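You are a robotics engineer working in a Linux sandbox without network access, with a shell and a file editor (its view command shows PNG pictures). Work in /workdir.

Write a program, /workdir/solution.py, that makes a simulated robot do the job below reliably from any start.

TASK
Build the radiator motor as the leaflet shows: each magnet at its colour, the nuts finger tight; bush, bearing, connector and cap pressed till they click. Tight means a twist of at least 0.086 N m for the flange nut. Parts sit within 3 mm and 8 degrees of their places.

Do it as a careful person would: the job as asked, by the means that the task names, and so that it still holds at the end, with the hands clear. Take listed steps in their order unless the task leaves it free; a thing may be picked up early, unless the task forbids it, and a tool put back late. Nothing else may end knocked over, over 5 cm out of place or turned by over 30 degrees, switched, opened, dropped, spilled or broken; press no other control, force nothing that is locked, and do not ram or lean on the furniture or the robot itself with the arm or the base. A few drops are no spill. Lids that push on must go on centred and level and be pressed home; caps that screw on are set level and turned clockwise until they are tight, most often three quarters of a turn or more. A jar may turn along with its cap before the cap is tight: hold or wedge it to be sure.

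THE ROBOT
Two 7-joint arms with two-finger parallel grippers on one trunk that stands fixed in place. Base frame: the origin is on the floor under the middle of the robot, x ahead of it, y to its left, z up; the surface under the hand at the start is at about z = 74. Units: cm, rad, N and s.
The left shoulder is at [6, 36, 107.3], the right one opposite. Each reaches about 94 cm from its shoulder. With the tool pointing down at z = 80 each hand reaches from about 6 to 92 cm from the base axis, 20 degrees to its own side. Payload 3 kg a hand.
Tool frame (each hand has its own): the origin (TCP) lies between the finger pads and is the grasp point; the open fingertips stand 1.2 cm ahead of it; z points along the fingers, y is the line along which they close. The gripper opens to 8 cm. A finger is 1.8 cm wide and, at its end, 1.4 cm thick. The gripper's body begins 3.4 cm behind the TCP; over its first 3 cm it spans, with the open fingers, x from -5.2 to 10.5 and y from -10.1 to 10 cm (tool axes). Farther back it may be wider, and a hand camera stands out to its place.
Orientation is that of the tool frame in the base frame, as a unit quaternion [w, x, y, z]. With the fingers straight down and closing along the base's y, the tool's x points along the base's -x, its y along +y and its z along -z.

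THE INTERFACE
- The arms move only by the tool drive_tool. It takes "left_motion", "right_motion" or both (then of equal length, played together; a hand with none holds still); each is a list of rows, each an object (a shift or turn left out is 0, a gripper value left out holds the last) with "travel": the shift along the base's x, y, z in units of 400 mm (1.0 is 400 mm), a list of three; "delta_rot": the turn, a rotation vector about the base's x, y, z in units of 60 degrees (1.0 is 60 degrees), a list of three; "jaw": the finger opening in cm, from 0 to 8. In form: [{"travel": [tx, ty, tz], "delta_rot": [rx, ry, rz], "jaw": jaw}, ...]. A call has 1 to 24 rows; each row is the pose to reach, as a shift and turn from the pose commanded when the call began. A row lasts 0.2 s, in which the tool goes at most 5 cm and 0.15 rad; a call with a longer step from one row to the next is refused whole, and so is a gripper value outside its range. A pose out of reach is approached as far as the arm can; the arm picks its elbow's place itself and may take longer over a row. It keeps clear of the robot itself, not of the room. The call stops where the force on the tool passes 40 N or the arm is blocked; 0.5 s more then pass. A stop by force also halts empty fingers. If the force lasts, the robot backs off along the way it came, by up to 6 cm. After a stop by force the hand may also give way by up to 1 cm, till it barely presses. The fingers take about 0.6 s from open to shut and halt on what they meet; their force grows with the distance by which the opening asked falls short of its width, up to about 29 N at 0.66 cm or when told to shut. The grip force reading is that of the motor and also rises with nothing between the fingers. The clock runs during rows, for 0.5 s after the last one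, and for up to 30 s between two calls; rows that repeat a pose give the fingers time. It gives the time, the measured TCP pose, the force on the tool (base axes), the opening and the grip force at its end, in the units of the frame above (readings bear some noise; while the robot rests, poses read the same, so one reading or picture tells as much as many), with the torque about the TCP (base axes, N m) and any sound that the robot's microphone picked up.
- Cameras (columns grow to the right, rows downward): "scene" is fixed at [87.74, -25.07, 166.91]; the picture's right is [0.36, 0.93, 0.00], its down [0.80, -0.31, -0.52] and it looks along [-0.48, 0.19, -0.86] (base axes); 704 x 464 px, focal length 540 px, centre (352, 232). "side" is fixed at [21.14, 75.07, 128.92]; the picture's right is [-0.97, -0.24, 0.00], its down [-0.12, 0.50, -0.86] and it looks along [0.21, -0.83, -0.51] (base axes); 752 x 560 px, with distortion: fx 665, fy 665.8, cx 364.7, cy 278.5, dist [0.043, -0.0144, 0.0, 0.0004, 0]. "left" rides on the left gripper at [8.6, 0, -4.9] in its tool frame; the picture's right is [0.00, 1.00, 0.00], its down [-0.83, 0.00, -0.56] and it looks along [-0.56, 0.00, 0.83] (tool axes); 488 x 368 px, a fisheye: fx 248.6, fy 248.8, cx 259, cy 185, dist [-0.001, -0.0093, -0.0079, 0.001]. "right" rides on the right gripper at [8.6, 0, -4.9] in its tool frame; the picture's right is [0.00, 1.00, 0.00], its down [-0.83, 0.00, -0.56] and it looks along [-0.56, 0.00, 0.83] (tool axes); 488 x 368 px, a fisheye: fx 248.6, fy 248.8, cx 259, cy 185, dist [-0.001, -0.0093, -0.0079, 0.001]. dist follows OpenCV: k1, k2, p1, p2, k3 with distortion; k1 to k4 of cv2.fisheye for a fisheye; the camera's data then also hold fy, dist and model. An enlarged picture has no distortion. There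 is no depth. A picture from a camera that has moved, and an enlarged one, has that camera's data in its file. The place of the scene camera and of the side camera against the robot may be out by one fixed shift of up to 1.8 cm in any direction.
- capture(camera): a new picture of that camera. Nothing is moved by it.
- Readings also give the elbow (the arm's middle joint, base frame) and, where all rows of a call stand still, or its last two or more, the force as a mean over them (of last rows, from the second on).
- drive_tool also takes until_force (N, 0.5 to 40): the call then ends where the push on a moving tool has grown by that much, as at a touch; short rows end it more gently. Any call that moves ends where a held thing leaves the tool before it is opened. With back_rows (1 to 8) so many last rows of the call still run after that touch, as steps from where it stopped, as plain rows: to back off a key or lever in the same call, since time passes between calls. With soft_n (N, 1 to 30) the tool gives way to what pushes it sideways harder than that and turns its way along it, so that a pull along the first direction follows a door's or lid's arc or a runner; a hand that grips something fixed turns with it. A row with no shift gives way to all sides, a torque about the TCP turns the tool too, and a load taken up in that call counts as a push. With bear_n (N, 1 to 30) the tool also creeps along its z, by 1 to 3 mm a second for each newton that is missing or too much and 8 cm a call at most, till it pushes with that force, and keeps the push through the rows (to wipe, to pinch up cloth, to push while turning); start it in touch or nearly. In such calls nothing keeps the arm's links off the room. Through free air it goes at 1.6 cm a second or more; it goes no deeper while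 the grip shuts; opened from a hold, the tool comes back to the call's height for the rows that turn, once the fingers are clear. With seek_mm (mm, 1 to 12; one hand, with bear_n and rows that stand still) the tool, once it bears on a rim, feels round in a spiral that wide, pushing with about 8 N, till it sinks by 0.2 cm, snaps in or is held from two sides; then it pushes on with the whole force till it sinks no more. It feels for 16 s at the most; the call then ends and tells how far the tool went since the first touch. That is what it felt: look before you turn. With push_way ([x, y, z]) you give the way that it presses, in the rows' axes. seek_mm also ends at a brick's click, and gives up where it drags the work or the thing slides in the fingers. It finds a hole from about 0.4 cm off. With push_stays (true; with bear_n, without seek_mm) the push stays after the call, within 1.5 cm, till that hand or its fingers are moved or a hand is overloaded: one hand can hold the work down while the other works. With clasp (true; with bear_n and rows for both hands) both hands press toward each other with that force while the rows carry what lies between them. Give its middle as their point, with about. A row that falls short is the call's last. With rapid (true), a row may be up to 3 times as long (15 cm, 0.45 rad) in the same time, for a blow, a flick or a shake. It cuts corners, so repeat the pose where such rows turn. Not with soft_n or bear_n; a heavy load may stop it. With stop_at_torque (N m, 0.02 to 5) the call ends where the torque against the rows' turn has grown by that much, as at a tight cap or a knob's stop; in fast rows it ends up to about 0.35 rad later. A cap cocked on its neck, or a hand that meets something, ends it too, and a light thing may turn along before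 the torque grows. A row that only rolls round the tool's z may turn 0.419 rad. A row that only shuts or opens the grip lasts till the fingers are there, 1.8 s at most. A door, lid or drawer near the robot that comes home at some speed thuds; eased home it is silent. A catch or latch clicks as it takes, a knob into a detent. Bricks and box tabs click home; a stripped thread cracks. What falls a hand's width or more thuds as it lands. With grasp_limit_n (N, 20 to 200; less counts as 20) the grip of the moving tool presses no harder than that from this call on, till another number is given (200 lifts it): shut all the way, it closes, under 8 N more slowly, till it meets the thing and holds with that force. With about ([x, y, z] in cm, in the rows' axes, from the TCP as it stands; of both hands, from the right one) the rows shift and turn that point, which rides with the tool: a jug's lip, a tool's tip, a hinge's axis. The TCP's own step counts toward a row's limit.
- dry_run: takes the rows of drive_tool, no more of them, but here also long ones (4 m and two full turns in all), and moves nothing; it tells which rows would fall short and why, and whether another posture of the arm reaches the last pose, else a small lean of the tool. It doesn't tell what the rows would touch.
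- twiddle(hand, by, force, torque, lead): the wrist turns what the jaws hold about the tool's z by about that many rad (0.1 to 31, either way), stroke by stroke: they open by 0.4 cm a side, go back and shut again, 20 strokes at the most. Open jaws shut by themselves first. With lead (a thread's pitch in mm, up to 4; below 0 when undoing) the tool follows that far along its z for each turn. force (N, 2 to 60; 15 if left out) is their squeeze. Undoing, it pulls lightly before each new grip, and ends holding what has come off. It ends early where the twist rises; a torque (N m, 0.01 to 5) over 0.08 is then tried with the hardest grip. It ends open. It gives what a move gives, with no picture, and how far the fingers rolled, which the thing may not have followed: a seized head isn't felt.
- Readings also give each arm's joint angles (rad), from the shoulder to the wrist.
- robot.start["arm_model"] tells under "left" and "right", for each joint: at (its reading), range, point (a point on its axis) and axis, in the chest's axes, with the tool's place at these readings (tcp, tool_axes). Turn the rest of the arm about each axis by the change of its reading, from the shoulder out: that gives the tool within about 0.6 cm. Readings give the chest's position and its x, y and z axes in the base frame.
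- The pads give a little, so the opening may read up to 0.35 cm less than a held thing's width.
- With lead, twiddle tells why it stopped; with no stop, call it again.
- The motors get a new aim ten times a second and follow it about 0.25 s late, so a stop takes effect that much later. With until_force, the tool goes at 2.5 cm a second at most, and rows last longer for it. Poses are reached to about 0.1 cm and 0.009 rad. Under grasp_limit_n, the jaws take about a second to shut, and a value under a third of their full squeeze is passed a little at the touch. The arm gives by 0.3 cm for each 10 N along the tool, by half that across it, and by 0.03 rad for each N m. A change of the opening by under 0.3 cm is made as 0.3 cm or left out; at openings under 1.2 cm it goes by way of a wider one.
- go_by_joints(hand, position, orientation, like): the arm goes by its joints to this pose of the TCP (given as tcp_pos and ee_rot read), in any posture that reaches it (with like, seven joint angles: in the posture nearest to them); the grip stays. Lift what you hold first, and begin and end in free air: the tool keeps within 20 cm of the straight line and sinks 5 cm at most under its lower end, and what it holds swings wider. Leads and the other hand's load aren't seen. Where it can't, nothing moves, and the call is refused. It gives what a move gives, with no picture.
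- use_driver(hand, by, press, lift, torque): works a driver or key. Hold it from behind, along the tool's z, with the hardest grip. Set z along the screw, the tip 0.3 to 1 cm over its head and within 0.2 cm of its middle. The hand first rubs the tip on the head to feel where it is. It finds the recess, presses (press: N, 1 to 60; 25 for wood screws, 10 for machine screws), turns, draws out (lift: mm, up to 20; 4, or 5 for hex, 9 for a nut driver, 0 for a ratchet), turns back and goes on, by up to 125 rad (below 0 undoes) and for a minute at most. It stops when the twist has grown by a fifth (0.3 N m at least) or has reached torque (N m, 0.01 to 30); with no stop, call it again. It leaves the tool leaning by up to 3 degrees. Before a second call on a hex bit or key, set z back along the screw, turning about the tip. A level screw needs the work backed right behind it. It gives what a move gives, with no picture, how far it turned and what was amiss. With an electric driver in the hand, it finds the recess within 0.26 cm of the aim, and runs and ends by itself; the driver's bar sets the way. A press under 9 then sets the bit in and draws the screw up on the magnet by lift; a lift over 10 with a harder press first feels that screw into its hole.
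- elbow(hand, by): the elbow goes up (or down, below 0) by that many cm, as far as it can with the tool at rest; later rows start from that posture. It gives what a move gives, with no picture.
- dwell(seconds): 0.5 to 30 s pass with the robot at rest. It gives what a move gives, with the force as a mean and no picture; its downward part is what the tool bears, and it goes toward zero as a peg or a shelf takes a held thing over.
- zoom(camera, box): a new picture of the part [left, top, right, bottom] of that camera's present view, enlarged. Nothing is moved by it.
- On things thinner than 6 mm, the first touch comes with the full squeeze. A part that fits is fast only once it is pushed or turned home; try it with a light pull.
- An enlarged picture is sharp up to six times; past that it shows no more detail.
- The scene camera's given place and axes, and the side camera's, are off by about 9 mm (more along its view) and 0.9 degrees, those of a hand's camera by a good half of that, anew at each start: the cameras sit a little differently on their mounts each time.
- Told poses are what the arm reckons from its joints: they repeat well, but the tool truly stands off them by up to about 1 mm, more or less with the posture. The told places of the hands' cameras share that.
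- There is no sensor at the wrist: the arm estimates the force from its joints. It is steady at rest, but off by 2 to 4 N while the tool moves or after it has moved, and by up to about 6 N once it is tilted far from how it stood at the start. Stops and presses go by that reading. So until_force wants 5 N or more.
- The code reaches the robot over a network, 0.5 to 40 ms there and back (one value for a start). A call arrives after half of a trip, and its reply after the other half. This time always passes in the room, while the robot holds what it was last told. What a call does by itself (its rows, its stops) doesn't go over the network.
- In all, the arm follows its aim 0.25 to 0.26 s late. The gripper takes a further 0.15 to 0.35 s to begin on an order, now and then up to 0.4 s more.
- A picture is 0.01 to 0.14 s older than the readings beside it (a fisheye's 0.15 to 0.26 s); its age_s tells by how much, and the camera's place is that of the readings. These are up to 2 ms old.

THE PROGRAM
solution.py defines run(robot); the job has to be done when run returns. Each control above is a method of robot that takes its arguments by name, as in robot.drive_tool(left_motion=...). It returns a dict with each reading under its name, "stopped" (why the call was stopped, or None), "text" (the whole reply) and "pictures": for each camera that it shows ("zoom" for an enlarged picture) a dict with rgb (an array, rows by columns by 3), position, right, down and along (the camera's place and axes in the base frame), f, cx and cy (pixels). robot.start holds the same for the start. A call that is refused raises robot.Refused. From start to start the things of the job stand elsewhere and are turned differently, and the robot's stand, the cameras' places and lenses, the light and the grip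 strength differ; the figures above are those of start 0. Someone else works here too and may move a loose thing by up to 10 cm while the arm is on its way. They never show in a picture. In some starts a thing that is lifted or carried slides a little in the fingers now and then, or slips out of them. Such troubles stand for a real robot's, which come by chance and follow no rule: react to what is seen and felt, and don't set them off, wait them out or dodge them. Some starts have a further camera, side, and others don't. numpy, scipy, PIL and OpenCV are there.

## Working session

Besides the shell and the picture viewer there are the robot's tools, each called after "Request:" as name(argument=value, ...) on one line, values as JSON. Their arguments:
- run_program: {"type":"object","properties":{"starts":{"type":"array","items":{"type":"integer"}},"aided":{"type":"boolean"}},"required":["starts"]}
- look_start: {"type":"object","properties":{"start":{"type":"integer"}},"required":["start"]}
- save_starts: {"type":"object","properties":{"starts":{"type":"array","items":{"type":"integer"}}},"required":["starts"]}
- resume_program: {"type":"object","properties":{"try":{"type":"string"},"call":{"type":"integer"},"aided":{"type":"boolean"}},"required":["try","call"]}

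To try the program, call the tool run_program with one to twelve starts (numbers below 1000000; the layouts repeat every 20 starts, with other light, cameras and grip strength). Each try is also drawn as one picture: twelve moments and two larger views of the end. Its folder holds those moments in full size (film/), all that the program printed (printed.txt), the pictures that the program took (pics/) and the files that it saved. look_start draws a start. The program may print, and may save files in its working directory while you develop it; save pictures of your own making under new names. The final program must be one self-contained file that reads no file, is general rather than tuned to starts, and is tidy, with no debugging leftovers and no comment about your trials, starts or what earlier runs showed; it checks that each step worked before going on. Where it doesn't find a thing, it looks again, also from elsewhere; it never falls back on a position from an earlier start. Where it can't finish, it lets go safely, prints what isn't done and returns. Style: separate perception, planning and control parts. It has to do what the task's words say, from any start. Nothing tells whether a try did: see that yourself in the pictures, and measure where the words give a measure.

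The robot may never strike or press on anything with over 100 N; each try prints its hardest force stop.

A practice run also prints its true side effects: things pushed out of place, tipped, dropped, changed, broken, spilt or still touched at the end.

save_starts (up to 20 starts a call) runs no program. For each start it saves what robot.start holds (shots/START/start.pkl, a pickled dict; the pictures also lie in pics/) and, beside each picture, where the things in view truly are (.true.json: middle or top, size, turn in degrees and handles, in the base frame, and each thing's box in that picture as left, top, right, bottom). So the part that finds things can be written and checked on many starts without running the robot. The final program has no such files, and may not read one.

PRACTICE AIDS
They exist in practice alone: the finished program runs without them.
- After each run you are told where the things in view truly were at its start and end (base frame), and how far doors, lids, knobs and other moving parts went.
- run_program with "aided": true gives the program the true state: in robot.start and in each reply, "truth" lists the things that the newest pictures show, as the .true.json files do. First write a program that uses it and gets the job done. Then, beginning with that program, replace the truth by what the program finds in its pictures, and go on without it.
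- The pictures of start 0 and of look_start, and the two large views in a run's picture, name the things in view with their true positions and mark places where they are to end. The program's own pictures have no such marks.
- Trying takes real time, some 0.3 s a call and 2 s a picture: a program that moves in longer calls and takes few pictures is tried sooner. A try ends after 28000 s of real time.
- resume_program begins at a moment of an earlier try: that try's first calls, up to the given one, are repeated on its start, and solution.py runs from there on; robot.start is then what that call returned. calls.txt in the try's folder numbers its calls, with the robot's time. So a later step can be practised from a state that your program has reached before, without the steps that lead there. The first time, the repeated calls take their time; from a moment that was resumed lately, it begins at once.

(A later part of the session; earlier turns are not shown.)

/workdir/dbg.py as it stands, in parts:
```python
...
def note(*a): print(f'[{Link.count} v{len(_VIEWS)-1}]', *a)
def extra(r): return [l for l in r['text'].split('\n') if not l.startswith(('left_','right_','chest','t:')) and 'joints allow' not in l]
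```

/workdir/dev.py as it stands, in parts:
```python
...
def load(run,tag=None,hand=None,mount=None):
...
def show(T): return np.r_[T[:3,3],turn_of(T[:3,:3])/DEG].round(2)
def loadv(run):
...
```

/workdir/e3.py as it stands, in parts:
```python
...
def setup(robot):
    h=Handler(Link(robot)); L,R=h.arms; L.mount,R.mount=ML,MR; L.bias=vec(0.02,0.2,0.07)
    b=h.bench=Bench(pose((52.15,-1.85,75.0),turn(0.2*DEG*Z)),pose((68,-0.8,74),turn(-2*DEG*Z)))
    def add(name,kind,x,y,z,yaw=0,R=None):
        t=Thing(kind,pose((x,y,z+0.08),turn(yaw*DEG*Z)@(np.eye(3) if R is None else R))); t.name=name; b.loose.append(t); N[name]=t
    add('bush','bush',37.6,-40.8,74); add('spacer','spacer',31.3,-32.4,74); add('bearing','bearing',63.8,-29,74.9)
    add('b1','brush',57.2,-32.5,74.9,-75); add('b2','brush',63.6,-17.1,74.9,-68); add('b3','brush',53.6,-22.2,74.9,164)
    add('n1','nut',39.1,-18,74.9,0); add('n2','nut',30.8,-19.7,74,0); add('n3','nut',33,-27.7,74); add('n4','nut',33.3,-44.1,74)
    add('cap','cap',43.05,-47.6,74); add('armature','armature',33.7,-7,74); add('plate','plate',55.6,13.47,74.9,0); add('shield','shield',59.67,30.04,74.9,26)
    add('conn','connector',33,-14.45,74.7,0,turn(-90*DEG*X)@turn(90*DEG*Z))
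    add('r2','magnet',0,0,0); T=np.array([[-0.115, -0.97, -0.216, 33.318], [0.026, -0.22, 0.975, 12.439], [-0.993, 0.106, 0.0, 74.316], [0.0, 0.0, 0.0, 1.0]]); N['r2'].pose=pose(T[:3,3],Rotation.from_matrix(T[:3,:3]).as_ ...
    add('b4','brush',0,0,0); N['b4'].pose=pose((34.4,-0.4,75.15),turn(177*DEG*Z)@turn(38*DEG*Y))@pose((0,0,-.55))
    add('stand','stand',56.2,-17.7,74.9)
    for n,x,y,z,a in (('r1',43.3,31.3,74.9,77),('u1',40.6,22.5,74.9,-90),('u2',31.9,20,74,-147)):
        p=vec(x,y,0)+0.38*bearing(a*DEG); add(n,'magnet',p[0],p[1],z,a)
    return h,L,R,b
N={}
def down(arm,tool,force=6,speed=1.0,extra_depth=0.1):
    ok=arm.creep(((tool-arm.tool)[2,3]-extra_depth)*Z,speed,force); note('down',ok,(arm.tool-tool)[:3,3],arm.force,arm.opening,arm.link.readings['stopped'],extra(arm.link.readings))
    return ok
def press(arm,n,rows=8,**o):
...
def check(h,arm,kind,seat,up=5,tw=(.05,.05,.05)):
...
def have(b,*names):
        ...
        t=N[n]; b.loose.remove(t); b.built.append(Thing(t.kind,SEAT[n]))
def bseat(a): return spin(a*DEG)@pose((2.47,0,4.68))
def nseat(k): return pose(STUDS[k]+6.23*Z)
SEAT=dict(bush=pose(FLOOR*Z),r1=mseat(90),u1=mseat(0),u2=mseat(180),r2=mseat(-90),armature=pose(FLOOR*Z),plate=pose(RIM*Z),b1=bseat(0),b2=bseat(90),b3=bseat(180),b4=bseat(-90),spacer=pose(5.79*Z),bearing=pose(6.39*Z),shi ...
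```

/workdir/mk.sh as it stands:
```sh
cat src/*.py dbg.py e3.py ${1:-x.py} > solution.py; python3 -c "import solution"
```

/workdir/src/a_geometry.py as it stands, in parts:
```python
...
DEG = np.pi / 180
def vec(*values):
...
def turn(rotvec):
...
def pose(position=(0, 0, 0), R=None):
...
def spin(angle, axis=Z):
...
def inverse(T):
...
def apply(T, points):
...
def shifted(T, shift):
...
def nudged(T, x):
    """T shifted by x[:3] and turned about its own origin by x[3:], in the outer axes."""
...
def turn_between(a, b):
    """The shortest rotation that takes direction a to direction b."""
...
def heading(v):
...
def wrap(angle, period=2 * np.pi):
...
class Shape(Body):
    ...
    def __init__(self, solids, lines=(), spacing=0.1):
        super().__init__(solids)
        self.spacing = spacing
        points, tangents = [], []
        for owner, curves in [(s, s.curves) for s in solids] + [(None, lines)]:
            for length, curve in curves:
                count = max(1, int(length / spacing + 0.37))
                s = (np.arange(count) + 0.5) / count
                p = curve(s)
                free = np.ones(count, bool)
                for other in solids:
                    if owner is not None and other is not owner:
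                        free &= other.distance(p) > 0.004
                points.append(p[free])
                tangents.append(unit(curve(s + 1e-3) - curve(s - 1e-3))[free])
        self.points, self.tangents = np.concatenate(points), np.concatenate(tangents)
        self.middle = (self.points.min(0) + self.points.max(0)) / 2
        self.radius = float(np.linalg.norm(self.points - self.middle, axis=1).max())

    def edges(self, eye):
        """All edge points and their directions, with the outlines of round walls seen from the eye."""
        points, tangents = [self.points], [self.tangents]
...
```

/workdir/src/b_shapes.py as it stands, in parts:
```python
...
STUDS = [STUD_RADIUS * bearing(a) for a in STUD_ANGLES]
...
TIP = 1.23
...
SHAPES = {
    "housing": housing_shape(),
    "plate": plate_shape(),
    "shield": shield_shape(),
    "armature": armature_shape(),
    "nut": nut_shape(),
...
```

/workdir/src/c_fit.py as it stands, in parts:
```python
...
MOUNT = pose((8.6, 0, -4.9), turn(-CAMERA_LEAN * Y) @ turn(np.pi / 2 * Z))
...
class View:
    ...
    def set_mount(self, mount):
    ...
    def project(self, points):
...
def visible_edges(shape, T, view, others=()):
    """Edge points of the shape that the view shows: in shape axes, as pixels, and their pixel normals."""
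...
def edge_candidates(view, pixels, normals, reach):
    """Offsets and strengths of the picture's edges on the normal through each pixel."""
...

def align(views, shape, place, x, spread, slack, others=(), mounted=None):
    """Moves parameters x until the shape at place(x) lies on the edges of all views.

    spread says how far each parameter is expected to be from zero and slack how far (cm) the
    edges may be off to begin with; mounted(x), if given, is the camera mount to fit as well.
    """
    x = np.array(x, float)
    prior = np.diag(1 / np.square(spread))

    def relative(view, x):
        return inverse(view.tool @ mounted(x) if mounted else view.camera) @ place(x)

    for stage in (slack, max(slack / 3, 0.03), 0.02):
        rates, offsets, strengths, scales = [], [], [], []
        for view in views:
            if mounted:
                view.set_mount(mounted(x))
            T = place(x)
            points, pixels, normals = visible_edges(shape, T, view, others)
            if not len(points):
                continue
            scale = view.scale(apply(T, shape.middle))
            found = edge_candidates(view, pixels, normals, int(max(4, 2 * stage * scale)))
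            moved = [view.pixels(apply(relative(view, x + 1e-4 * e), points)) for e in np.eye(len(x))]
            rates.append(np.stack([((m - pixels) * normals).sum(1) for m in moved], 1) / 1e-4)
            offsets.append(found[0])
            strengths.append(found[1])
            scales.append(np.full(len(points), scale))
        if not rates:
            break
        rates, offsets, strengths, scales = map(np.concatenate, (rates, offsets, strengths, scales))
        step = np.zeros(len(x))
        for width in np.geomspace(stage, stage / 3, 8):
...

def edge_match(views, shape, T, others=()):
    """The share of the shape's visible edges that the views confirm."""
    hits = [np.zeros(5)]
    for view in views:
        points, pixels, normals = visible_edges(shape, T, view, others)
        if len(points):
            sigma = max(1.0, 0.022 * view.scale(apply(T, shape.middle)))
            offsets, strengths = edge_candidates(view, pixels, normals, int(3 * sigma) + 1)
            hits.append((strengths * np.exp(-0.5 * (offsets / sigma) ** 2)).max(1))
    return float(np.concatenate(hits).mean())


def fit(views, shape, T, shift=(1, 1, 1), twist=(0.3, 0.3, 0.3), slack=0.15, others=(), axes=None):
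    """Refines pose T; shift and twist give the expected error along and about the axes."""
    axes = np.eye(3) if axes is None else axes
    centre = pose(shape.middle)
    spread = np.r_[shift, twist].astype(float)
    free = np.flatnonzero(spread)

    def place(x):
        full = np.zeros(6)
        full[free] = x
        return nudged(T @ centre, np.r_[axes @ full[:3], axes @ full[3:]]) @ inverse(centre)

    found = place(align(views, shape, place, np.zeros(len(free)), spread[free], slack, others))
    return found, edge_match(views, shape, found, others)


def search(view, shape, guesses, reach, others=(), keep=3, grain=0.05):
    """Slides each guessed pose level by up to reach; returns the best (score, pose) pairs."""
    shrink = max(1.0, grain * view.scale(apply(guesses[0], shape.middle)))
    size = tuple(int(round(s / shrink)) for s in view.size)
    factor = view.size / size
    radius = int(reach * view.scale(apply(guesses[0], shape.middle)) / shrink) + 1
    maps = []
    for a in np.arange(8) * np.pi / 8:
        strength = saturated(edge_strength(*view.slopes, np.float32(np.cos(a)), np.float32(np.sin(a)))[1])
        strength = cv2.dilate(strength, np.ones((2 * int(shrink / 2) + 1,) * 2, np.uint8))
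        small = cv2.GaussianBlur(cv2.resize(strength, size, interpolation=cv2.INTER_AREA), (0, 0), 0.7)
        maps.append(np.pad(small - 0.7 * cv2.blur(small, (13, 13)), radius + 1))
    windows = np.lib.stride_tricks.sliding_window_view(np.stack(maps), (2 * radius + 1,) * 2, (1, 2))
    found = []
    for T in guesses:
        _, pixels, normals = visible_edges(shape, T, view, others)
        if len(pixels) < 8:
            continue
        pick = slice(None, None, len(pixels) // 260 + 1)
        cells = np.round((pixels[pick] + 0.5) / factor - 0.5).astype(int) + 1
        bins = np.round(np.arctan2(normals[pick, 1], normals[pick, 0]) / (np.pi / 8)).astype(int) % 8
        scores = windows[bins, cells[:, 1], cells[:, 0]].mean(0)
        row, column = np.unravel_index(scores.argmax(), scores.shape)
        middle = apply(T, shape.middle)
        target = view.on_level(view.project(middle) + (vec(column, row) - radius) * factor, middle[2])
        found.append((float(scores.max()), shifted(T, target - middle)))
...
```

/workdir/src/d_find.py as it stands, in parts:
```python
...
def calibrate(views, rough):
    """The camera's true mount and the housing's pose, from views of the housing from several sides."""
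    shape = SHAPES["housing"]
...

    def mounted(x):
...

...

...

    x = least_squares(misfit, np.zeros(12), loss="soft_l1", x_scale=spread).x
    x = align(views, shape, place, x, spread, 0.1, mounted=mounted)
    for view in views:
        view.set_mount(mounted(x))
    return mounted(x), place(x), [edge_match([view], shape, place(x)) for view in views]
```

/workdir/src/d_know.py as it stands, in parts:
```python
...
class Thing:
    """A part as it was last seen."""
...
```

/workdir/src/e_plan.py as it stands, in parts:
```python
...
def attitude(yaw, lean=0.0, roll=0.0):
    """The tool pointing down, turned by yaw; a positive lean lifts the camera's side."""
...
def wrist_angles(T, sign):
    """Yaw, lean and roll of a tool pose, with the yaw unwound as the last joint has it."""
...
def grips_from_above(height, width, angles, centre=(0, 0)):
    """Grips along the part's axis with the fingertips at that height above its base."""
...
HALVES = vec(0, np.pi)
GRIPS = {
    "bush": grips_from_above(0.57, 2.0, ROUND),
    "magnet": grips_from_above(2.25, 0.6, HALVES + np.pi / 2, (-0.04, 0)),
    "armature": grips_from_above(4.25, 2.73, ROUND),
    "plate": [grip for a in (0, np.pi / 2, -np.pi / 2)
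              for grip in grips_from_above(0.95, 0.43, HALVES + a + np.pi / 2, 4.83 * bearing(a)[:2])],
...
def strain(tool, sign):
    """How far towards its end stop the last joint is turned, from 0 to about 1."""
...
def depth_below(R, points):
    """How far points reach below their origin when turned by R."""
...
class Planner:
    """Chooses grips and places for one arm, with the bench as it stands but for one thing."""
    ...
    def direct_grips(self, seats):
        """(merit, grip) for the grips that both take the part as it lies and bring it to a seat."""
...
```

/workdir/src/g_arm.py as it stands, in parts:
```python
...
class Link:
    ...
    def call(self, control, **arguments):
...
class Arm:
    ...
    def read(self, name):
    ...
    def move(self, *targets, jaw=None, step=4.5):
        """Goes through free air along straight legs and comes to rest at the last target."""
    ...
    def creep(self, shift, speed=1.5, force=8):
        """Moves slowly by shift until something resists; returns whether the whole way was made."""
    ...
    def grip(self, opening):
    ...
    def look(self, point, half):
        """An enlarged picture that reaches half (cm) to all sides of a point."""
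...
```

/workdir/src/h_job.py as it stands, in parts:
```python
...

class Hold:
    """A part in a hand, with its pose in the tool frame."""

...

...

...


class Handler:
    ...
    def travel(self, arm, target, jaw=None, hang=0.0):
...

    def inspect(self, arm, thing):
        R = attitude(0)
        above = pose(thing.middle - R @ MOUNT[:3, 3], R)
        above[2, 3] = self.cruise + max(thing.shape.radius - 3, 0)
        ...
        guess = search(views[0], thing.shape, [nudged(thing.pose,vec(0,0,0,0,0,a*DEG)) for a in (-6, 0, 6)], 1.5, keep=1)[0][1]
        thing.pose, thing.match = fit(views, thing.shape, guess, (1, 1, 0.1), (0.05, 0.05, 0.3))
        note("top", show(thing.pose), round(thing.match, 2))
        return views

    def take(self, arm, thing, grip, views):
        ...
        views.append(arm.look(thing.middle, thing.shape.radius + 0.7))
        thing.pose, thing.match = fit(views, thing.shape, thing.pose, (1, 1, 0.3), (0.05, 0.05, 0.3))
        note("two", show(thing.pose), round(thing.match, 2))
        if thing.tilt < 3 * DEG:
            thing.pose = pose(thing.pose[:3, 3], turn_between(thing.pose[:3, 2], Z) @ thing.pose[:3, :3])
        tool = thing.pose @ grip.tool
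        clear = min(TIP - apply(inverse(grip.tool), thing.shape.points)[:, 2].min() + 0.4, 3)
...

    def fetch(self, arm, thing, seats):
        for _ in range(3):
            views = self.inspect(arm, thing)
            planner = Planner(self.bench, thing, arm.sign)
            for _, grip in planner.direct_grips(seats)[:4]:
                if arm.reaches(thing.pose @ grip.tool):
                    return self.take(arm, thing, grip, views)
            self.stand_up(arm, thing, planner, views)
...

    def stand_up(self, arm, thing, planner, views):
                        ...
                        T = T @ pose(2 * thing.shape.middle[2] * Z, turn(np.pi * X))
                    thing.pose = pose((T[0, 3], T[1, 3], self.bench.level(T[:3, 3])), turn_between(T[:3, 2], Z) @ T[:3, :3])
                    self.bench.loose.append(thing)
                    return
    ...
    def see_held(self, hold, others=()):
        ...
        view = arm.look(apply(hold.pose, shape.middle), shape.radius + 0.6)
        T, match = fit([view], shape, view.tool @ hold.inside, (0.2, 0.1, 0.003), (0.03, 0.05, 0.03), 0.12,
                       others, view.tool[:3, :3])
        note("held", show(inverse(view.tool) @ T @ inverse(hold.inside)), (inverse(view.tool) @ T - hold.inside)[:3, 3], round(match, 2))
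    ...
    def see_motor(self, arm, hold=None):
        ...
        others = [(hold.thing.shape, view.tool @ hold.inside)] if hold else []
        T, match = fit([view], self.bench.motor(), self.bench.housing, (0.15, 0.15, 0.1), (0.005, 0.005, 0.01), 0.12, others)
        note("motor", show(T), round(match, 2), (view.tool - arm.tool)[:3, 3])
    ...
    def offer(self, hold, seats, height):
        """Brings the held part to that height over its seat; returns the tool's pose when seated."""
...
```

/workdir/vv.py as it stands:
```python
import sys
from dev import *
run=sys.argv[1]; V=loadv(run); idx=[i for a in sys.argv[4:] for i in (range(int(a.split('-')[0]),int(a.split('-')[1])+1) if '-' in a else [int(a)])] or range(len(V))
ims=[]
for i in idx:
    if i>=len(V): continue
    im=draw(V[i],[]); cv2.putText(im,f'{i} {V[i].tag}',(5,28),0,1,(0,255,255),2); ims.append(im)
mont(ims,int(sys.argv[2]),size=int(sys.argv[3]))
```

View /workdir/pics/v.png

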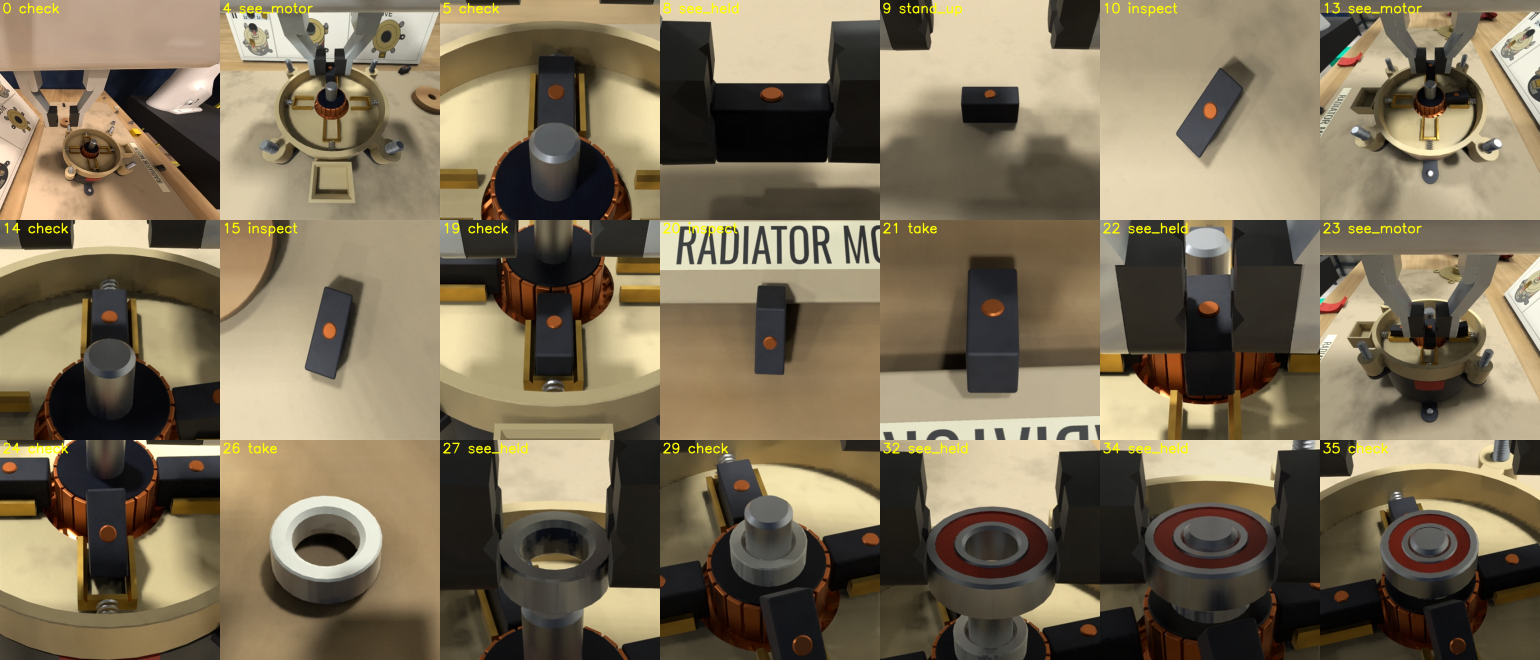

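```bash
cd /workdir && python3 - <<'E'
s=open('src/c_fit.py').read()
i=s.index("def align("); j=s.index("def edge_match(")
s=s[:i]+'''def align(views, shape, place, x, spread, slack, others=(), mounted=None):
    """Moves parameters x until the shape at place(x, k) lies on the edges of view k, for all views.

    spread says how far each parameter is expected to be from zero and slack how far (cm) the
    edges may be off to begin with; mounted(x), if given, is the camera mount to fit as well.
    """
    x = np.array(x, float)
    prior = np.diag(1 / np.square(spread))

    def relative(k, x):
        return inverse(views[k].tool @ mounted(x) if mounted else views[k].camera) @ place(x, k)

    for stage in (slack, max(slack / 3, 0.03), 0.02):
        rates, offsets, strengths, scales = [], [], [], []
        for k, view in enumerate(views):
            if mounted:
                view.set_mount(mounted(x))
            T = place(x, k)
            points, pixels, normals = visible_edges(shape, T, view, others)
            if not len(points):
                continue
            scale = view.scale(apply(T, shape.middle))
            found = edge_candidates(view, pixels, normals, int(max(4, 2 * stage * scale)))
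            moved = [view.pixels(apply(relative(k, x + 1e-4 * e), points)) for e in np.eye(len(x))]
'''+s[s.index("            rates.append(np.stack"):]
i=s.index("def fit("); j=s.index("def search(")
s=s[:i]+'''def fit(views, shape, T, shift=(1, 1, 1), twist=(0.3, 0.3, 0.3), slack=0.15, others=(), axes=None, play=0.04):
    """Refines pose T and tells how well it matches.

    shift and twist give the expected error along and about the axes. Each view may be off by play
    across its line of sight, as the arm's reckoning is, and by more along it.
    """
    axes = np.eye(3) if axes is None else axes
    centre = pose(shape.middle)
    sights = [apply(T, shape.middle) - view.eye for view in views]
    frames = [turn_between(Z, sight) for sight in sights]
    spread = np.r_[shift, twist, np.ravel([(play, play, 0.015 * np.linalg.norm(s) / shape.radius) for s in sights])]
    free = np.flatnonzero(spread)

    def place(x, k=None):
        full = np.zeros(len(spread))
        full[free] = x
        error = 0 if k is None else frames[k] @ full[6 + 3 * k:9 + 3 * k]
        return nudged(T @ centre, np.r_[axes @ full[:3] + error, axes @ full[3:6]]) @ inverse(centre)

    x = align(views, shape, place, np.zeros(len(free)), spread[free], slack, others)
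    return place(x), float(np.mean([edge_match([view], shape, place(x, k), others) for k, view in enumerate(views)]))


'''+s[j:]
s=s.replace("        self.middle = (self.points.min(0) + self.points.max(0)) / 2\n","XX")
open('src/c_fit.py','w').write(s)
s=open('src/a_geometry.py').read()
s=s.replace('''        self.middle = (self.points.min(0) + self.points.max(0)) / 2

    def hides(self, points, eye):
        return np.any([shape''','''        self.middle = (self.points.min(0) + self.points.max(0)) / 2
        self.radius = float(np.linalg.norm(self.points - self.middle, axis=1).max())

    def hides(self, points, eye):
        return np.any([shape''')
open('src/a_geometry.py','w').write(s)
s=open('src/d_find.py').read()
s=s.replace('''    def place(x):
        return nudged(rough, x[6:])
''','''    def place(x, k=None):
        return nudged(rough, x[6:12] if k is None else x[6:12] + x[12 + 6 * k:18 + 6 * k])
''')
s=s.replace('''    x = align(views, shape, place, x, spread, 0.1, mounted=mounted)
''','''    play = np.tile([0.04] * 3 + [0.0012] * 3, len(views))
    x = align(views, shape, place, np.r_[x, 0 * play], np.r_[spread, play], 0.1, mounted=mounted)
''').replace("[edge_match([view], shape, place(x)) for view in views]","[edge_match([view], shape, place(x, k)) for k, view in enumerate(views)]")
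open('src/d_find.py','w').write(s)
E
cat > t2.py <<'E'
from dev import *
C=pickle.load(open('cal1.pkl','rb')); REF=[c for c in C if isinstance(c,dict)][0]
print({k:(show(m@inverse(MOUNT))[3:],m[:3,3]) for k,m in REF.items()})
rough=pose((52.1,-1.9,74.95))
V4=load('004_start0'); print(set(v.tag for v in V4))
A=[v for r in ('009','010','011','012','013') for v in loadv(r) if v.tag in('calib','see_motor')]
for hand in ('left','right'):
    W=[v for v in V4 if v.hand==hand and v.tag=='housing' or v.hand==hand and v.tag=='cal']
    print(hand,len(W))
    for v in W: print('  ',(v.eye-rough[:3,3]).round(0),(wrist_angles(v.tool,1)/DEG).round(0),v.project(rough[:3,3]+3*Z).round(0),round(v.f),v.centre.round(0))
    for name,U in (('004',W),('009',[v for v in A if v.hand==hand and v.tag=='calib'])):
        if U:
            for v in U: v.set_mount(MOUNT); v.tool=v.tool
            m,T,ms=calibrate(U,rough); print(name,show(m@inverse(MOUNT))[3:],m[:3,3],show(T),np.round(ms,2))
E
python3 t2.py
```

```text
{'right': (array([0.01, 0.05, 0.64]), array([ 8.269,  0.11 , -4.889])), 'left': (array([-0.45, -0.25,  0.23]), array([ 8.325, -0.222, -4.089]))}
{'fing', 'cal'}
left 8
   [-1.  2. 27.] [-0. 34.  0.] [194. 260.] 616 [242. 244.]
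   [-15.   2.  23.] [-0.  0. -0.] [196. 271.] 618 [242. 244.]
   [-7. -6. 25.] [50. 10.  0.] [200. 229.] 617 [242. 243.]
   [-7. 10. 25.] [-50.  10.  -0.] [225. 296.] 617 [241. 245.]
   [ -1. -10.  20.] [90. -0.  0.] [227. 217.] 526 [244. 244.]
   [-1. 14. 20.] [-90.   0.  -0.] [259. 295.] 528 [244. 244.]
   [-18.   2.  20.] [ -0. -10.  -0.] [197. 271.] 618 [240. 241.]
   [-1.  2. 37.] [ 0. 34.  0.] [192. 260.] 907 [245. 249.]
004 [-0.57 -0.22  0.27] [ 8.292 -0.248 -4.107] [52.13 -2.03 74.88 -0.01 -0.06 -0.1 ] [0.77 0.75 0.72 0.74 0.76 0.7  0.71 0.74]
009 [-0.56 -0.17  0.12] [ 8.28  -0.269 -4.146] [52.12 -2.06 74.9  -0.   -0.02  0.09] [0.76 0.76 0.73 0.71]
right 8
   [-1.  2. 27.] [-0. 34. -0.] [192. 260.] 615 [241. 246.]
   [-15.   2.  23.] [-0. -0.  0.] [193. 269.] 617 [242. 245.]
   [-7. -6. 25.] [50. 10.  0.] [199. 224.] 615 [246. 239.]
   [-7. 10. 25.] [-50.  10.  -0.] [224. 296.] 617 [241. 243.]
   [ -1. -10.  20.] [90.  0.  0.] [227. 213.] 526 [244. 241.]
   [-1. 14. 20.] [-90.   0.  -0.] [257. 295.] 528 [242. 245.]
   [-18.   2.  20.] [ -0. -10.   0.] [194. 270.] 615 [245. 245.]
   [-1.  2. 37.] [ 0. 34. -0.] [189. 260.] 907 [242. 242.]
004 [0.01 0.14 0.25] [ 8.258  0.026 -4.92 ] [52.13 -1.84 75.    0.05 -0.06 -0.  ] [0.74 0.74 0.75 0.75 0.74 0.68 0.7  0.75]
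009 [0.05 0.23 0.47] [ 8.223  0.071 -4.946] [52.14 -1.85 75.    0.01  0.01 -0.13] [0.76 0.76 0.76 0.74]
```

```bash
cd /workdir && cat >> t2.py <<'E'
for hand in ('left','right'):
    U=[v for v in V4 if v.hand==hand and v.tag=='cal']+[v for v in A if v.hand==hand and v.tag=='calib']
    for v in U: v.set_mount(MOUNT)
    m,T,ms=calibrate(U,rough); print('M'+hand[0].upper()+'=np.array('+repr(m.round(5).tolist())+')',file=open('m.txt','a')); print(show(T))
E
rm -f m.txt; python3 t2.py | tail -2; python3 - <<'E'
s=open('e3.py').read().split('\n')
s[0:2]=open('m.txt').read().strip().split('\n')
s='\n'.join(s).replace("L.bias=vec(0.02,0.2,0.07)","L.bias=vec(0.0,0.19,0.11)").replace("pose((52.15,-1.85,75.0),turn(0.2*DEG*Z))","pose((52.135,-1.845,75.0))").replace("pose((2.47,0,4.68))","pose((2.55,0,4.68))").replace("z+0.08","z+0.1").replace("5.79*Z","5.8*Z").replace("6.39*Z","6.42*Z")
s=s.replace("extra(arm.link.readings))","heard(arm))").replace(",arm.link.readings['stopped'],",",(arm.link.readings['stopped'] or '')[:60],")
s+="def heard(arm): return [l for l in extra(arm.link.readings) if not l.startswith(('stops so','stopped in row'))]\n"
open('e3.py','w').write(s)
s=open('src/h_job.py').read()
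s=s.replace('''    def inspect(self, arm, thing):
        R = attitude(0)
''','''    def refit(self, views, thing):
        level = self.bench.level(thing.middle)
        if thing.tilt < 4 * DEG and abs(thing.pose[2, 3] - level) < 0.3:
            flat = pose((*thing.pose[:2, 3], level), turn_between(thing.pose[:3, 2], Z) @ thing.pose[:3, :3])
            thing.pose, thing.match = fit(views, thing.shape, flat, (1, 1, 0.05), (0, 0, 0.3))
        else:
            thing.pose, thing.match = fit(views, thing.shape, thing.pose, (1, 1, 0.15), (0.1, 0.1, 0.3))

    def inspect(self, arm, thing, yaw):
        R = attitude(yaw)
''')
s=s.replace('''        thing.pose, thing.match = fit(views, thing.shape, guess, (1, 1, 0.1), (0.05, 0.05, 0.3))
''','''        thing.pose = guess
        self.refit(views, thing)
''')
s=s.replace('''        thing.pose, thing.match = fit(views, thing.shape, thing.pose, (1, 1, 0.3), (0.05, 0.05, 0.3))
''','''        self.refit(views, thing)
''')
s=s.replace('''        if thing.tilt < 3 * DEG:
            thing.pose = pose(thing.pose[:3, 3], turn_between(thing.pose[:3, 2], Z) @ thing.pose[:3, :3])
''','')
s=s.replace('''            views = self.inspect(arm, thing)
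            planner = Planner(self.bench, thing, arm.sign)
''','''            planner = Planner(self.bench, thing, arm.sign)
            d = planner.direct_grips(seats)
            views = self.inspect(arm, thing, wrist_angles(thing.pose @ d[0][1].tool, arm.sign)[0] if d else 0)
''')
s=s.replace('''(0.2, 0.1, 0.003), (0.03, 0.05, 0.03), 0.12,
                       others, view.tool[:3, :3])''','''(0.08, 0.1, 0.06), (0.03, 0.05, 0.03), 0.12,
                       others, view.tool[:3, :3], 0.01)''')
s=s.replace("(0.005, 0.005, 0.01), 0.12, others)","(0.005, 0.005, 0.01), 0.12, others, play=0.005)")
open('src/h_job.py','w').write(s)
E
cat > x.py <<'E'
def run(robot):
    h,L,R,b=setup(robot); have(b,'bush','r1','u1','u2','armature','plate','b1','b2','b3','spacer','bearing')
    t=N['b4']; t.pose=b.housing@spin(-90*DEG)@pose((2.3,0,5.25),turn(9*DEG*Y))
    GRIPS['brush']=grips_from_above(0.45,0.88,HALVES)
    R.move(shifted(R.tool,3*Z)); views=h.inspect(R,t,-90*DEG)
    g=GRIPS['brush'][0 if strain(t.pose@GRIPS['brush'][0].tool,-1)<.8 else 1]
    tool=pose((b.housing@SEAT['b4'])[:3,3]+vec(0,0.15,1.0+TIP),attitude(90*DEG)); h.travel(R,shifted(tool,3*Z),jaw=1.6); R.creep(-3*Z,1.5); R.grip(0); note(R.opening); R.creep(0.3*Z); R.creep(-0.35*Y); R.grip(1.5); b.loose.remove(t); check(h,R,'brush',SEAT['b4'],3,(.1,.1,.1))
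    h.travel(R,pose((42,-40,100),attitude(0)))
    hold=h.fetch(L,N['shield'],[SEAT['shield']])
    tool,seat=h.offer(hold,[SEAT['shield']],1.3)
    down(L,tool,8); h.see_held(hold); L.grip(4.2); check(h,L,'shield',seat,6)
    h.travel(L,pose((42,40,100),attitude(0)))
    hold=h.fetch(R,N['n1'],[SEAT['n1']])
    tool,seat=h.offer(hold,[SEAT['n1']],0.91)
    down(R,tool,6,0.6); h.see_held(hold)
    for k in range(3):
        r=R.link.call('twiddle',hand='right',by=25,force=15,torque=0.1,lead=1.0); note((R.tool-tool)[:3,3],R.opening,R.force,r['stopped'],heard(R)); R.look(apply(b.housing,STUDS[0]+6.8*Z),2)
        if r['stopped']: break
E
sh mk.sh; tail -1 runs/013_start0/calls.txt
```

```text
[52.12 -2.04 74.89 -0.01 -0.04 -0.07]
[52.13 -1.85 75.    0.04 -0.03 -0.01]
368 482.9 s zoom
```

Request:
resume_program(try="013_start0", call=368)

```text
start 0: the program ran to its end; ended at 712 s after 65 calls; force stops 0; side effects: none; picture: runs/014_start0/film.png
truly, at the start (base frame, cm): red field magnet middle [43.3, 31.3, 76.3], turned 77.0 degrees; blue field magnet middle [40.6, 22.5, 76.3], turned -90.0 degrees; red field magnet middle [32.8, 13.8, 74.7], turned 10.0 degrees; blue field magnet middle [31.9, 20.0, 75.4], turned -147.0 degrees; rewound armature middle [33.7, -7.0, 77.5], turned -2.0 degrees; brush plate middle [54.5, 13.5, 75.7], turned -90.0 degrees; carbon brush middle [57.2, -32.5, 75.4], turned -75.0 degrees; carbon brush middle [34.4, -0.4, 75.1], turned 177.0 degrees; carbon brush middle [63.6, -17.1, 75.4], turned -68.0 degrees; carbon brush middle [53.6, -22.2, 75.4], turned 164.0 degrees; nylon spacer middle [31.3, -32.4, 74.3], turned -118.0 degrees; motor end shield middle [59.5, 30.0, 75.7], turned -64.0 degrees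; bronze bush middle [37.6, -40.8, 74.5], turned 112.0 degrees; shaft bearing middle [63.8, -29.0, 75.3], turned 56.0 degrees; flange nut middle [39.1, -18.0, 75.3], turned -90.0 degrees; flange nut middle [30.8, -19.7, 74.4], turned 4.0 degrees
truly, at the end (base frame, cm): red field magnet middle [52.1, 2.1, 77.5], turned 90.0 degrees; red field magnet middle [32.9, 13.9, 74.7], turned 7.0 degrees; blue field magnet middle [48.1, -2.0, 77.5], turned -179.0 degrees; rewound armature middle [52.1, -2.0, 78.8], turned -12.0 degrees; brush plate middle [50.9, -2.0, 80.1], turned -90.0 degrees; carbon brush middle [54.6, -2.0, 80.1], turned -179.0 degrees; carbon brush middle [52.0, -4.5, 80.1], turned 92.0 degrees; carbon brush middle [52.0, 0.6, 80.1], turned -89.0 degrees; carbon brush middle [49.5, -2.0, 80.1], turned -180.0 degrees; nylon spacer middle [52.1, -2.0, 81.0], turned -103.0 degrees; motor end shield middle [51.9, -2.0, 81.7], turned -90.0 degrees; shaft bearing middle [52.1, -2.0, 81.8], turned 88.0 degrees; flange nut middle [47.5, 1.9, 81.6], turned -63.0 degrees; flange nut middle [30.8, -19.7, 74.4], turned 4.0 degrees; flange nut middle [33.1, -27.9, 74.4], turned 63.0 degrees; flange nut middle [33.8, -44.2, 74.4], turned 176.0 degrees
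[5 v0] top [ 52.14  -4.35  80.42   6.14   2.96 -88.47] 0.63
[9 v0] 0.85
[14 v1] CHECK brush [ 0.3  -0.04  0.5  -2.79  6.88 -0.14] 0.66
[17 v2] top [59.78 30.21 75.04  0.    0.   26.14] 0.77
[20 v3] two [59.73 30.26 75.04 -0.   -0.   26.12] 0.7
[24 v3] at grasp True [-0.03 -0.09  0.05] [0.5 0.3 0.1] [-48.88  -0.     0.  ]
[25 v3] shut 3.19 29.1 [-0.8  0.3  0.9]
[27 v4] held [-0.05 -0.08  0.01  0.06  0.35  0.01] [-0.04 -0.08  0.01] 0.61
[28 v5] motor [52.1  -1.87 75.02 -0.13 -0.2  -0.04] 0.63 [ 0.  0. -0.]
[32 v5] offered [-0.17 -0.16 -0.07] [ 0.   -0.08  1.48]
[33 v5] down True [ 0.   -0.07 -0.01] [ 0.  -0.7  2. ] 3.19  []
[34 v6] held [ 0.   -0.01 -0.   -0.14  0.35 -0.05] [ 0.01 -0.01 -0.  ] 0.58
[37 v7] CHECK shield [-0.03 -0.05  0.12  0.47  0.16 -0.3 ] 0.64
[40 v8] top [ 39.17 -17.81  74.99  -0.     0.     0.09] 0.75
[43 v9] two [ 39.16 -17.81  74.99   0.    -0.     0.07] 0.8
[49 v9] at grasp True [ 0.05  0.03 -0.01] [-0.4  0.4  1.2] [60.07 -0.   -0.  ]
[50 v9] shut 1.13 28.6 [-0.9  0.6  0.4]
[52 v10] held [ 0.06  0.06  0.03  0.83  0.27 -0.34] [0.07 0.04 0.03] 0.87
[53 v11] motor [52.08 -1.84 75.07 -0.2  -0.09 -0.08] 0.63 [-0.  0.  0.]
[57 v11] offered [-0.42 -0.32  0.15] [-0.06  0.    1.07]
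[58 v11] down False [0.   0.06 0.58] [-0.6 -0.7  1.1] 1.12 stopped in row 8 (right hand): the force on the tool changed []
[59 v12] held [ 0.03 -0.01  0.   -0.32 -0.23  0.  ] [0.02 0.   0.  ] 0.88
[60 v12] [-0.   -0.1   0.44] 1.94 [-0.4  0.3  1.3] None ['fingers rolled: 19.024', 'strokes: 7']
[62 v13] [ 0.   -0.1   0.33] 1.94 [-0.3  0.9  0.1] None ['fingers rolled: 15.708', 'strokes: 6']
[64 v14] [ 0.03 -0.07  0.32] 1.92 [ 0.  -0.3  1.6] the twist at the wrist rose to the torque asked for ['fingers rolled: 2.374', 'strokes: 3', 'stopped: the twist at the wrist rose to the torque asked for']
```

```bash
cd /workdir && python3 vv.py 014 5 300 0 1 3 4 6 7 10 12 13 14 15; grep -A24 "twiddle" runs/014_start0/replies.txt | grep -v "^left\|^chest\|joint\|elbow" | cut -c1-250
```

```text
#60 twiddle {'hand': 'right', 'by': 25, 'force': 15, 'torque': 0.1, 'lead': 1.0}
t: 624.6
right_tcp_pos: [47.52, 1.85, 83.2]
right_ee_rot: [-0.005, 0.767, 0.642, -0.007]
right_force: [-0.4, 0.3, 1.3]
right_mean force: [-0.42, 0.24, 1.21]
right_moment: [-0.11, 0.06, -0.07]
right_opening: 1.94
right_grasp_force: 0.1
stops so far: 1, the hardest at 54 N
fingers rolled: 19.024
strokes: 7
--
#62 twiddle {'hand': 'right', 'by': 25, 'force': 15, 'torque': 0.1, 'lead': 1.0}
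t: 687.2
right_tcp_pos: [47.53, 1.85, 83.09]
right_ee_rot: [-0.007, 0.766, 0.643, -0.009]
right_force: [-0.3, 0.9, 0.1]
right_mean force: [-0.35, 0.91, 0.09]
right_moment: [-0.31, -0.06, -0.2]
right_opening: 1.94
right_grasp_force: 0.0
stops so far: 1, the hardest at 54 N
fingers rolled: 15.708
strokes: 6
--
#64 twiddle {'hand': 'right', 'by': 25, 'force': 15, 'torque': 0.1, 'lead': 1.0}
t: 711.8
right_tcp_pos: [47.56, 1.87, 83.08]
right_ee_rot: [-0.009, 0.287, 0.958, -0.007]
right_force: [0.0, -0.3, 1.6]
right_mean force: [0.02, -0.28, 1.65]
right_moment: [-0.05, 0.03, -0.03]
right_opening: 1.92
right_grasp_force: 0.0
stops so far: 1, the hardest at 54 N
fingers rolled: 2.374
strokes: 3
```

View /workdir/pics/v.png

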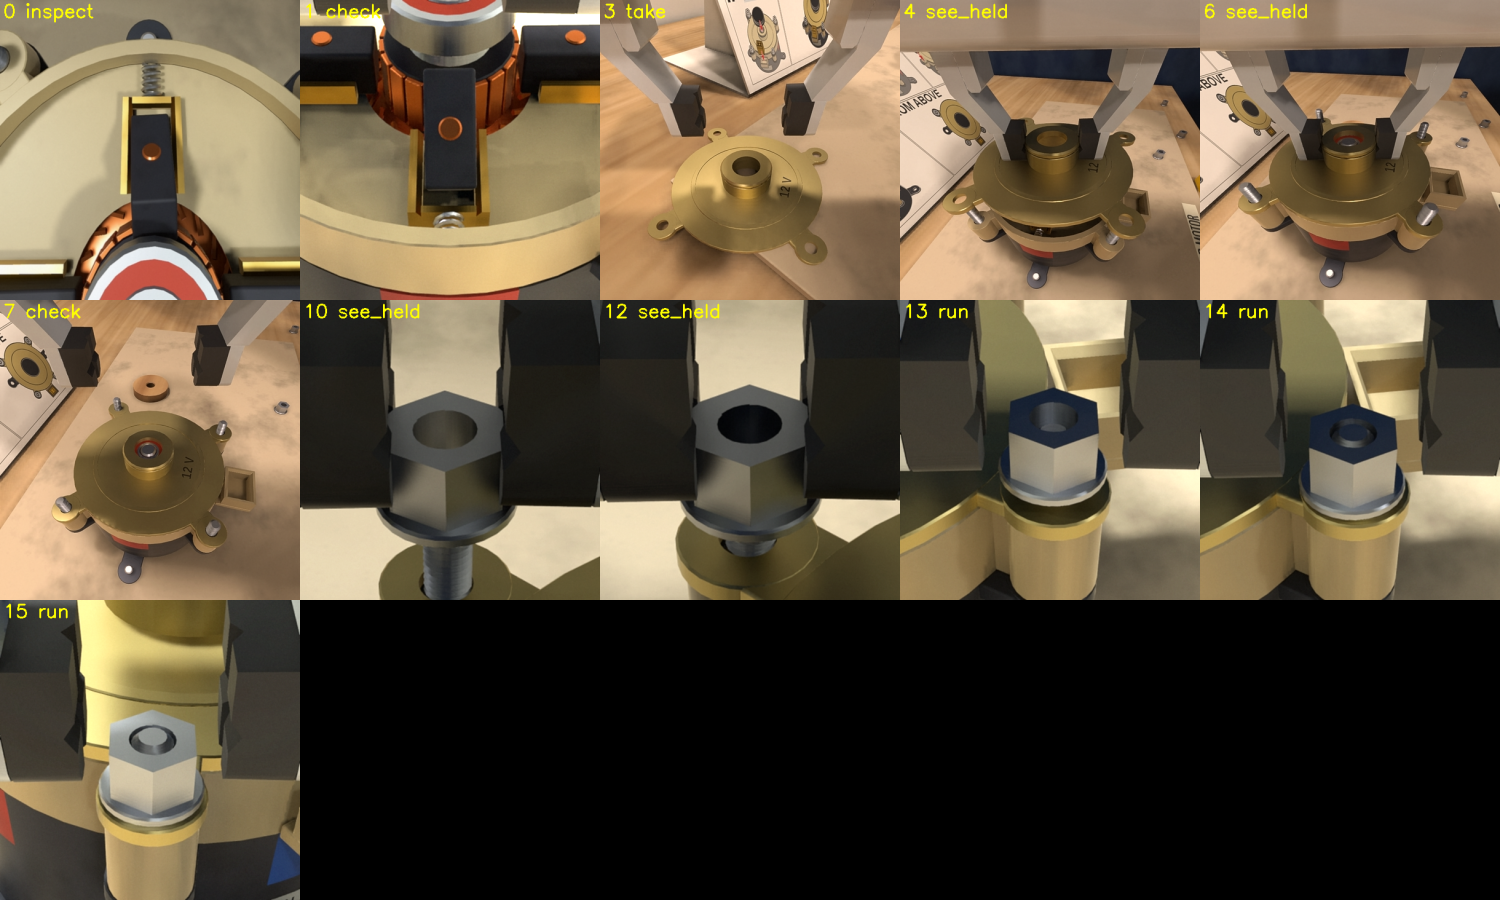

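```bash
cd /workdir; cat > x.py <<'E'
def run(robot):
    h,L,R,b=setup(robot); have(b,'bush','r1','u1','u2','armature','plate','b1','b2','b3','b4','spacer','bearing','shield')
    b.loose.remove(N['n1']); P=b.housing@SEAT['n1']
    def see():
        v=R.look(P[:3,3]+0.5*Z,1.6)
        g=search(v,SHAPES['nut'],[P@spin(a*DEG) for a in range(0,60,6)],0.4,keep=1)[0][1]
        T,m=fit([v],SHAPES['nut'],g,(.2,.2,.03),(0,0,.2),0.1,play=0.01); note('nut',(T-P)[:3,3],round(wrap(heading(T[:3,0]),60*DEG)/DEG,1),round(m,2),wrist_angles(R.tool,-1)/DEG); return T
    R.creep(-0.3*Z); see()
    for tq in (0.1,0.1,0.13,0.16,0.2,0.3,0.5):
        r=R.link.call('twiddle',hand='right',by=3,force=15,torque=tq,lead=1.0); note(tq,r['t'],heard(R)[:2],[l for l in heard(R) if 'heard' in l],r['stopped']); see()
    R.move(shifted(R.tool,4*Z)); b.built.append(Thing('nut',SEAT['n1']))
    hold=h.fetch(R,N['cap'],[SEAT['cap']])
    tool,seat=h.offer(hold,[SEAT['cap']],0.8)
    down(R,tool,8,0.6); h.see_held(hold); press(R,12); press(R,26); h.see_held(hold); R.creep(0.7*Z); R.grip(5); check(h,R,'cap',seat,3,(.05,.05,0))
    hold=h.fetch(R,N['conn'],[SEAT['conn']])
    tool,seat=h.offer(hold,[SEAT['conn']],0.9)
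    down(R,tool,8,0.6); h.see_held(hold); press(R,12); press(R,26); h.see_held(hold); R.creep(0.7*Z); R.grip(2.8); check(h,R,'connector',seat,3)
E
python3 - <<'E'
s=open('/workdir/src/h_job.py').read()
s=s.replace('''                    thing.pose = pose((T[0, 3], T[1, 3], self.bench.level(T[:3, 3])), turn_between(T[:3, 2], Z) @ T[:3, :3])
''','''                    thing.pose = at_rest(thing.shape, T, self.bench)
''')
s=s.replace("class Hold:",'''def at_rest(shape, T, bench):
    """The pose that a part let go at T falls into."""
    up = max(np.r_[T[:3, :3].T, -T[:3, :3].T], key=lambda axis: axis[2])
    R = turn_between(up, Z) @ T[:3, :3]
    middle = apply(T, shape.middle)
    return pose((*(middle - R @ shape.middle)[:2], bench.level(middle) + depth_below(R, shape.points)), R)


class Hold:''')
open('/workdir/src/h_job.py','w').write(s)
E
sh mk.sh; tail -1 runs/014_start0/calls.txt
```

```text
433 711.8 s zoom
```

Request:
resume_program(try="014_start0", call=433)

```text
start 0: the program ran to its end; ended at 965 s after 104 calls; force stops 0; side effects: none; picture: runs/015_start0/film.png
truly, at the start (base frame, cm): red field magnet middle [43.3, 31.3, 76.3], turned 77.0 degrees; blue field magnet middle [40.6, 22.5, 76.3], turned -90.0 degrees; red field magnet middle [32.8, 13.8, 74.7], turned 10.0 degrees; blue field magnet middle [31.9, 20.0, 75.4], turned -147.0 degrees; rewound armature middle [33.7, -7.0, 77.5], turned -2.0 degrees; brush plate middle [54.5, 13.5, 75.7], turned -90.0 degrees; carbon brush middle [57.2, -32.5, 75.4], turned -75.0 degrees; carbon brush middle [34.4, -0.4, 75.1], turned 177.0 degrees; carbon brush middle [63.6, -17.1, 75.4], turned -68.0 degrees; carbon brush middle [53.6, -22.2, 75.4], turned 164.0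 degrees; nylon spacer middle [31.3, -32.4, 74.3], turned -118.0 degrees; motor end shield middle [59.5, 30.0, 75.7], turned -64.0 degrees; bronze bush middle [37.6, -40.8, 74.5], turned 112.0 degrees; shaft bearing middle [63.8, -29.0, 75.3], turned 56.0 degrees; flange nut middle [39.1, -18.0, 75.3], turned -90.0 degrees; flange nut middle [30.8, -19.7, 74.4], turned 4.0 degrees
truly, at the end (base frame, cm): red field magnet middle [32.9, 13.9, 74.7], turned 7.0 degrees; rewound armature middle [52.1, -2.0, 78.8], turned -12.0 degrees; brush plate middle [51.0, -2.0, 80.1], turned -90.0 degrees; carbon brush middle [54.5, -2.0, 80.1], turned -179.0 degrees; carbon brush middle [52.0, 0.6, 80.1], turned -90.0 degrees; carbon brush middle [49.6, -2.0, 80.1], turned -180.0 degrees; nylon spacer middle [52.1, -2.0, 81.0], turned -102.0 degrees; motor end shield middle [51.9, -2.0, 81.7], turned -90.0 degrees; shaft bearing middle [52.1, -2.0, 81.8], turned 88.0 degrees; flange nut middle [47.5, 1.9, 81.6], turned -79.0 degrees; flange nut middle [30.8, -19.7, 74.4], turned 4.0 degrees; flange nut middle [33.1, -27.9, 74.4], turned 63.0 degrees; flange nut middle [33.8, -44.2, 74.4], turned 176.0 degrees; yellow connector middle [45.8, -2.0, 80.9], turned -90.0 degrees; dust cap middle [52.1, -2.0, 82.4], turned -67.0 degrees; radiator motor shell middle [52.0, -2.0, 78.5], turned -90.0 degrees
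30 v10] held [ 0.03  0.01 -0.07  0.35 -4.86  0.02] [-0.09  0.   -0.08] 0.5
[31 v11] motor [52.11 -1.87 75.09 -0.18 -0.43  0.  ] 0.56 [ 0.  0. -0.]
[35 v11] offered [0.34 0.18 0.01] [ 0.03 -0.05  0.97]
[36 v11] down False [0.06 0.03 0.53] [-0.3 -1.1  1.2] 3.87 stopped in row 7 (right hand): the force on the tool changed []
[37 v12] held [ 0.   -0.02 -0.01 -0.37 -0.34 -0.03] [-0.   -0.01 -0.01] 0.45
[38 v12] press 12 None [52.11 -1.75 83.32] [-1.3  1.7 12.1] 3.87 []
[39 v12] press 26 None [52.12 -1.73 83.26] [-5.5 -1.3 27.5] 3.87 ['heard: snap']
[40 v13] held [ 0.05  0.   -0.04 -0.11 -3.31 -0.01] [-0.03  0.   -0.04] 0.49
[45 v14] CHECK cap [ 0.01  0.03  0.07  1.71 -1.71  0.  ] 0.55
[47 v15] top [ 33.1  -14.55  75.01 -70.38  72.03  68.28] 0.91
[49 v15] stand up -7.685073485977635 0.0 1.406257223291519 [ 39.14 -13.55  76.41] [89.5 -0.   0. ]
[51 v16] two [ 33.05 -14.52  74.85 -68.49  70.    69.46] 0.82
[55 v16] at grasp True [-0.01  0.    0.03] [-0.5  0.   0.8] [-0.53 -0.11  0.07]
[56 v16] shut 2.54 29.2 [-0.5  0.1  0.7]
[58 v17] held [-0.03  0.05  0.08  0.3   0.55  0.06] [-0.02  0.05  0.07] 0.66
[64 v19] top [  40.45  -13.96   75.82  126.79   -1.41 -127.26] 0.89
[66 v19] stand up 1.1482485248314087 52.0 2.1579137255759684 [ 38.35 -13.39  77.16] [150.18  52.     0.  ]
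[68 v20] two [  40.42  -13.92   75.73 -125.75    0.54  128.42] 0.81
[70 v20] at grasp True [ 0.02 -0.01  0.01] [-1.8 -0.3  1.7] [ -0.39 -31.    -0.07]
[71 v20] shut 1.94 29.0 [-1.6 -0.3  1.7]
[74 v21] held [-0.01  0.03  0.07 -0.15 -1.43  0.05] [-0.05  0.03  0.04] 0.78
[80 v23] top [ 39.01 -13.75  74.99  -0.     0.   -29.79] 0.72
[83 v24] two [ 39.01 -13.77  75.     0.    -0.   -29.91] 0.77
[85 v24] at grasp True [-0.03  0.02  0.  ] [-0.8 -1.8  1. ] [150.09   0.    -0.  ]
[86 v24] shut 1.92 28.4 [0.7 0.7 0.9]
[89 v25] held [-0.05  0.03  0.01 -0.61  0.74 -0.16] [-0.01  0.06  0.01] 0.83
[90 v26] motor [52.07 -1.86 75.16  0.28 -0.69  0.06] 0.48 [-0. -0. -0.]
[94 v26] offered [-0.12  0.42 -0.33] [ 0.06 -0.06  1.03]
[95 v26] down False [0.08 0.01 0.46] [-0.3  0.7  0. ] 1.92 stopped in row 10 (right hand): the force on the tool change []
[96 v27] held [-0.02  0.01  0.01 -0.31 -0.03 -0.96] [-0.02  0.02  0.01] 0.79
[97 v27] press 12 None [45.78 -1.9  82.89] [-3.4  0.3 12. ] 1.92 []
[98 v27] press 26 None [45.79 -1.87 82.43] [-5.8 -3.5 25.7] 1.92 ['heard: snap']
[99 v28] held [ 0.09 -0.03  0.01 -0.05  5.62 -0.86] [ 0.36 -0.03 -0.  ] 0.61
[104 v29] CHECK connector [ 0.15  0.03  0.05 -0.07 -1.08 -0.26] 0.91
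```

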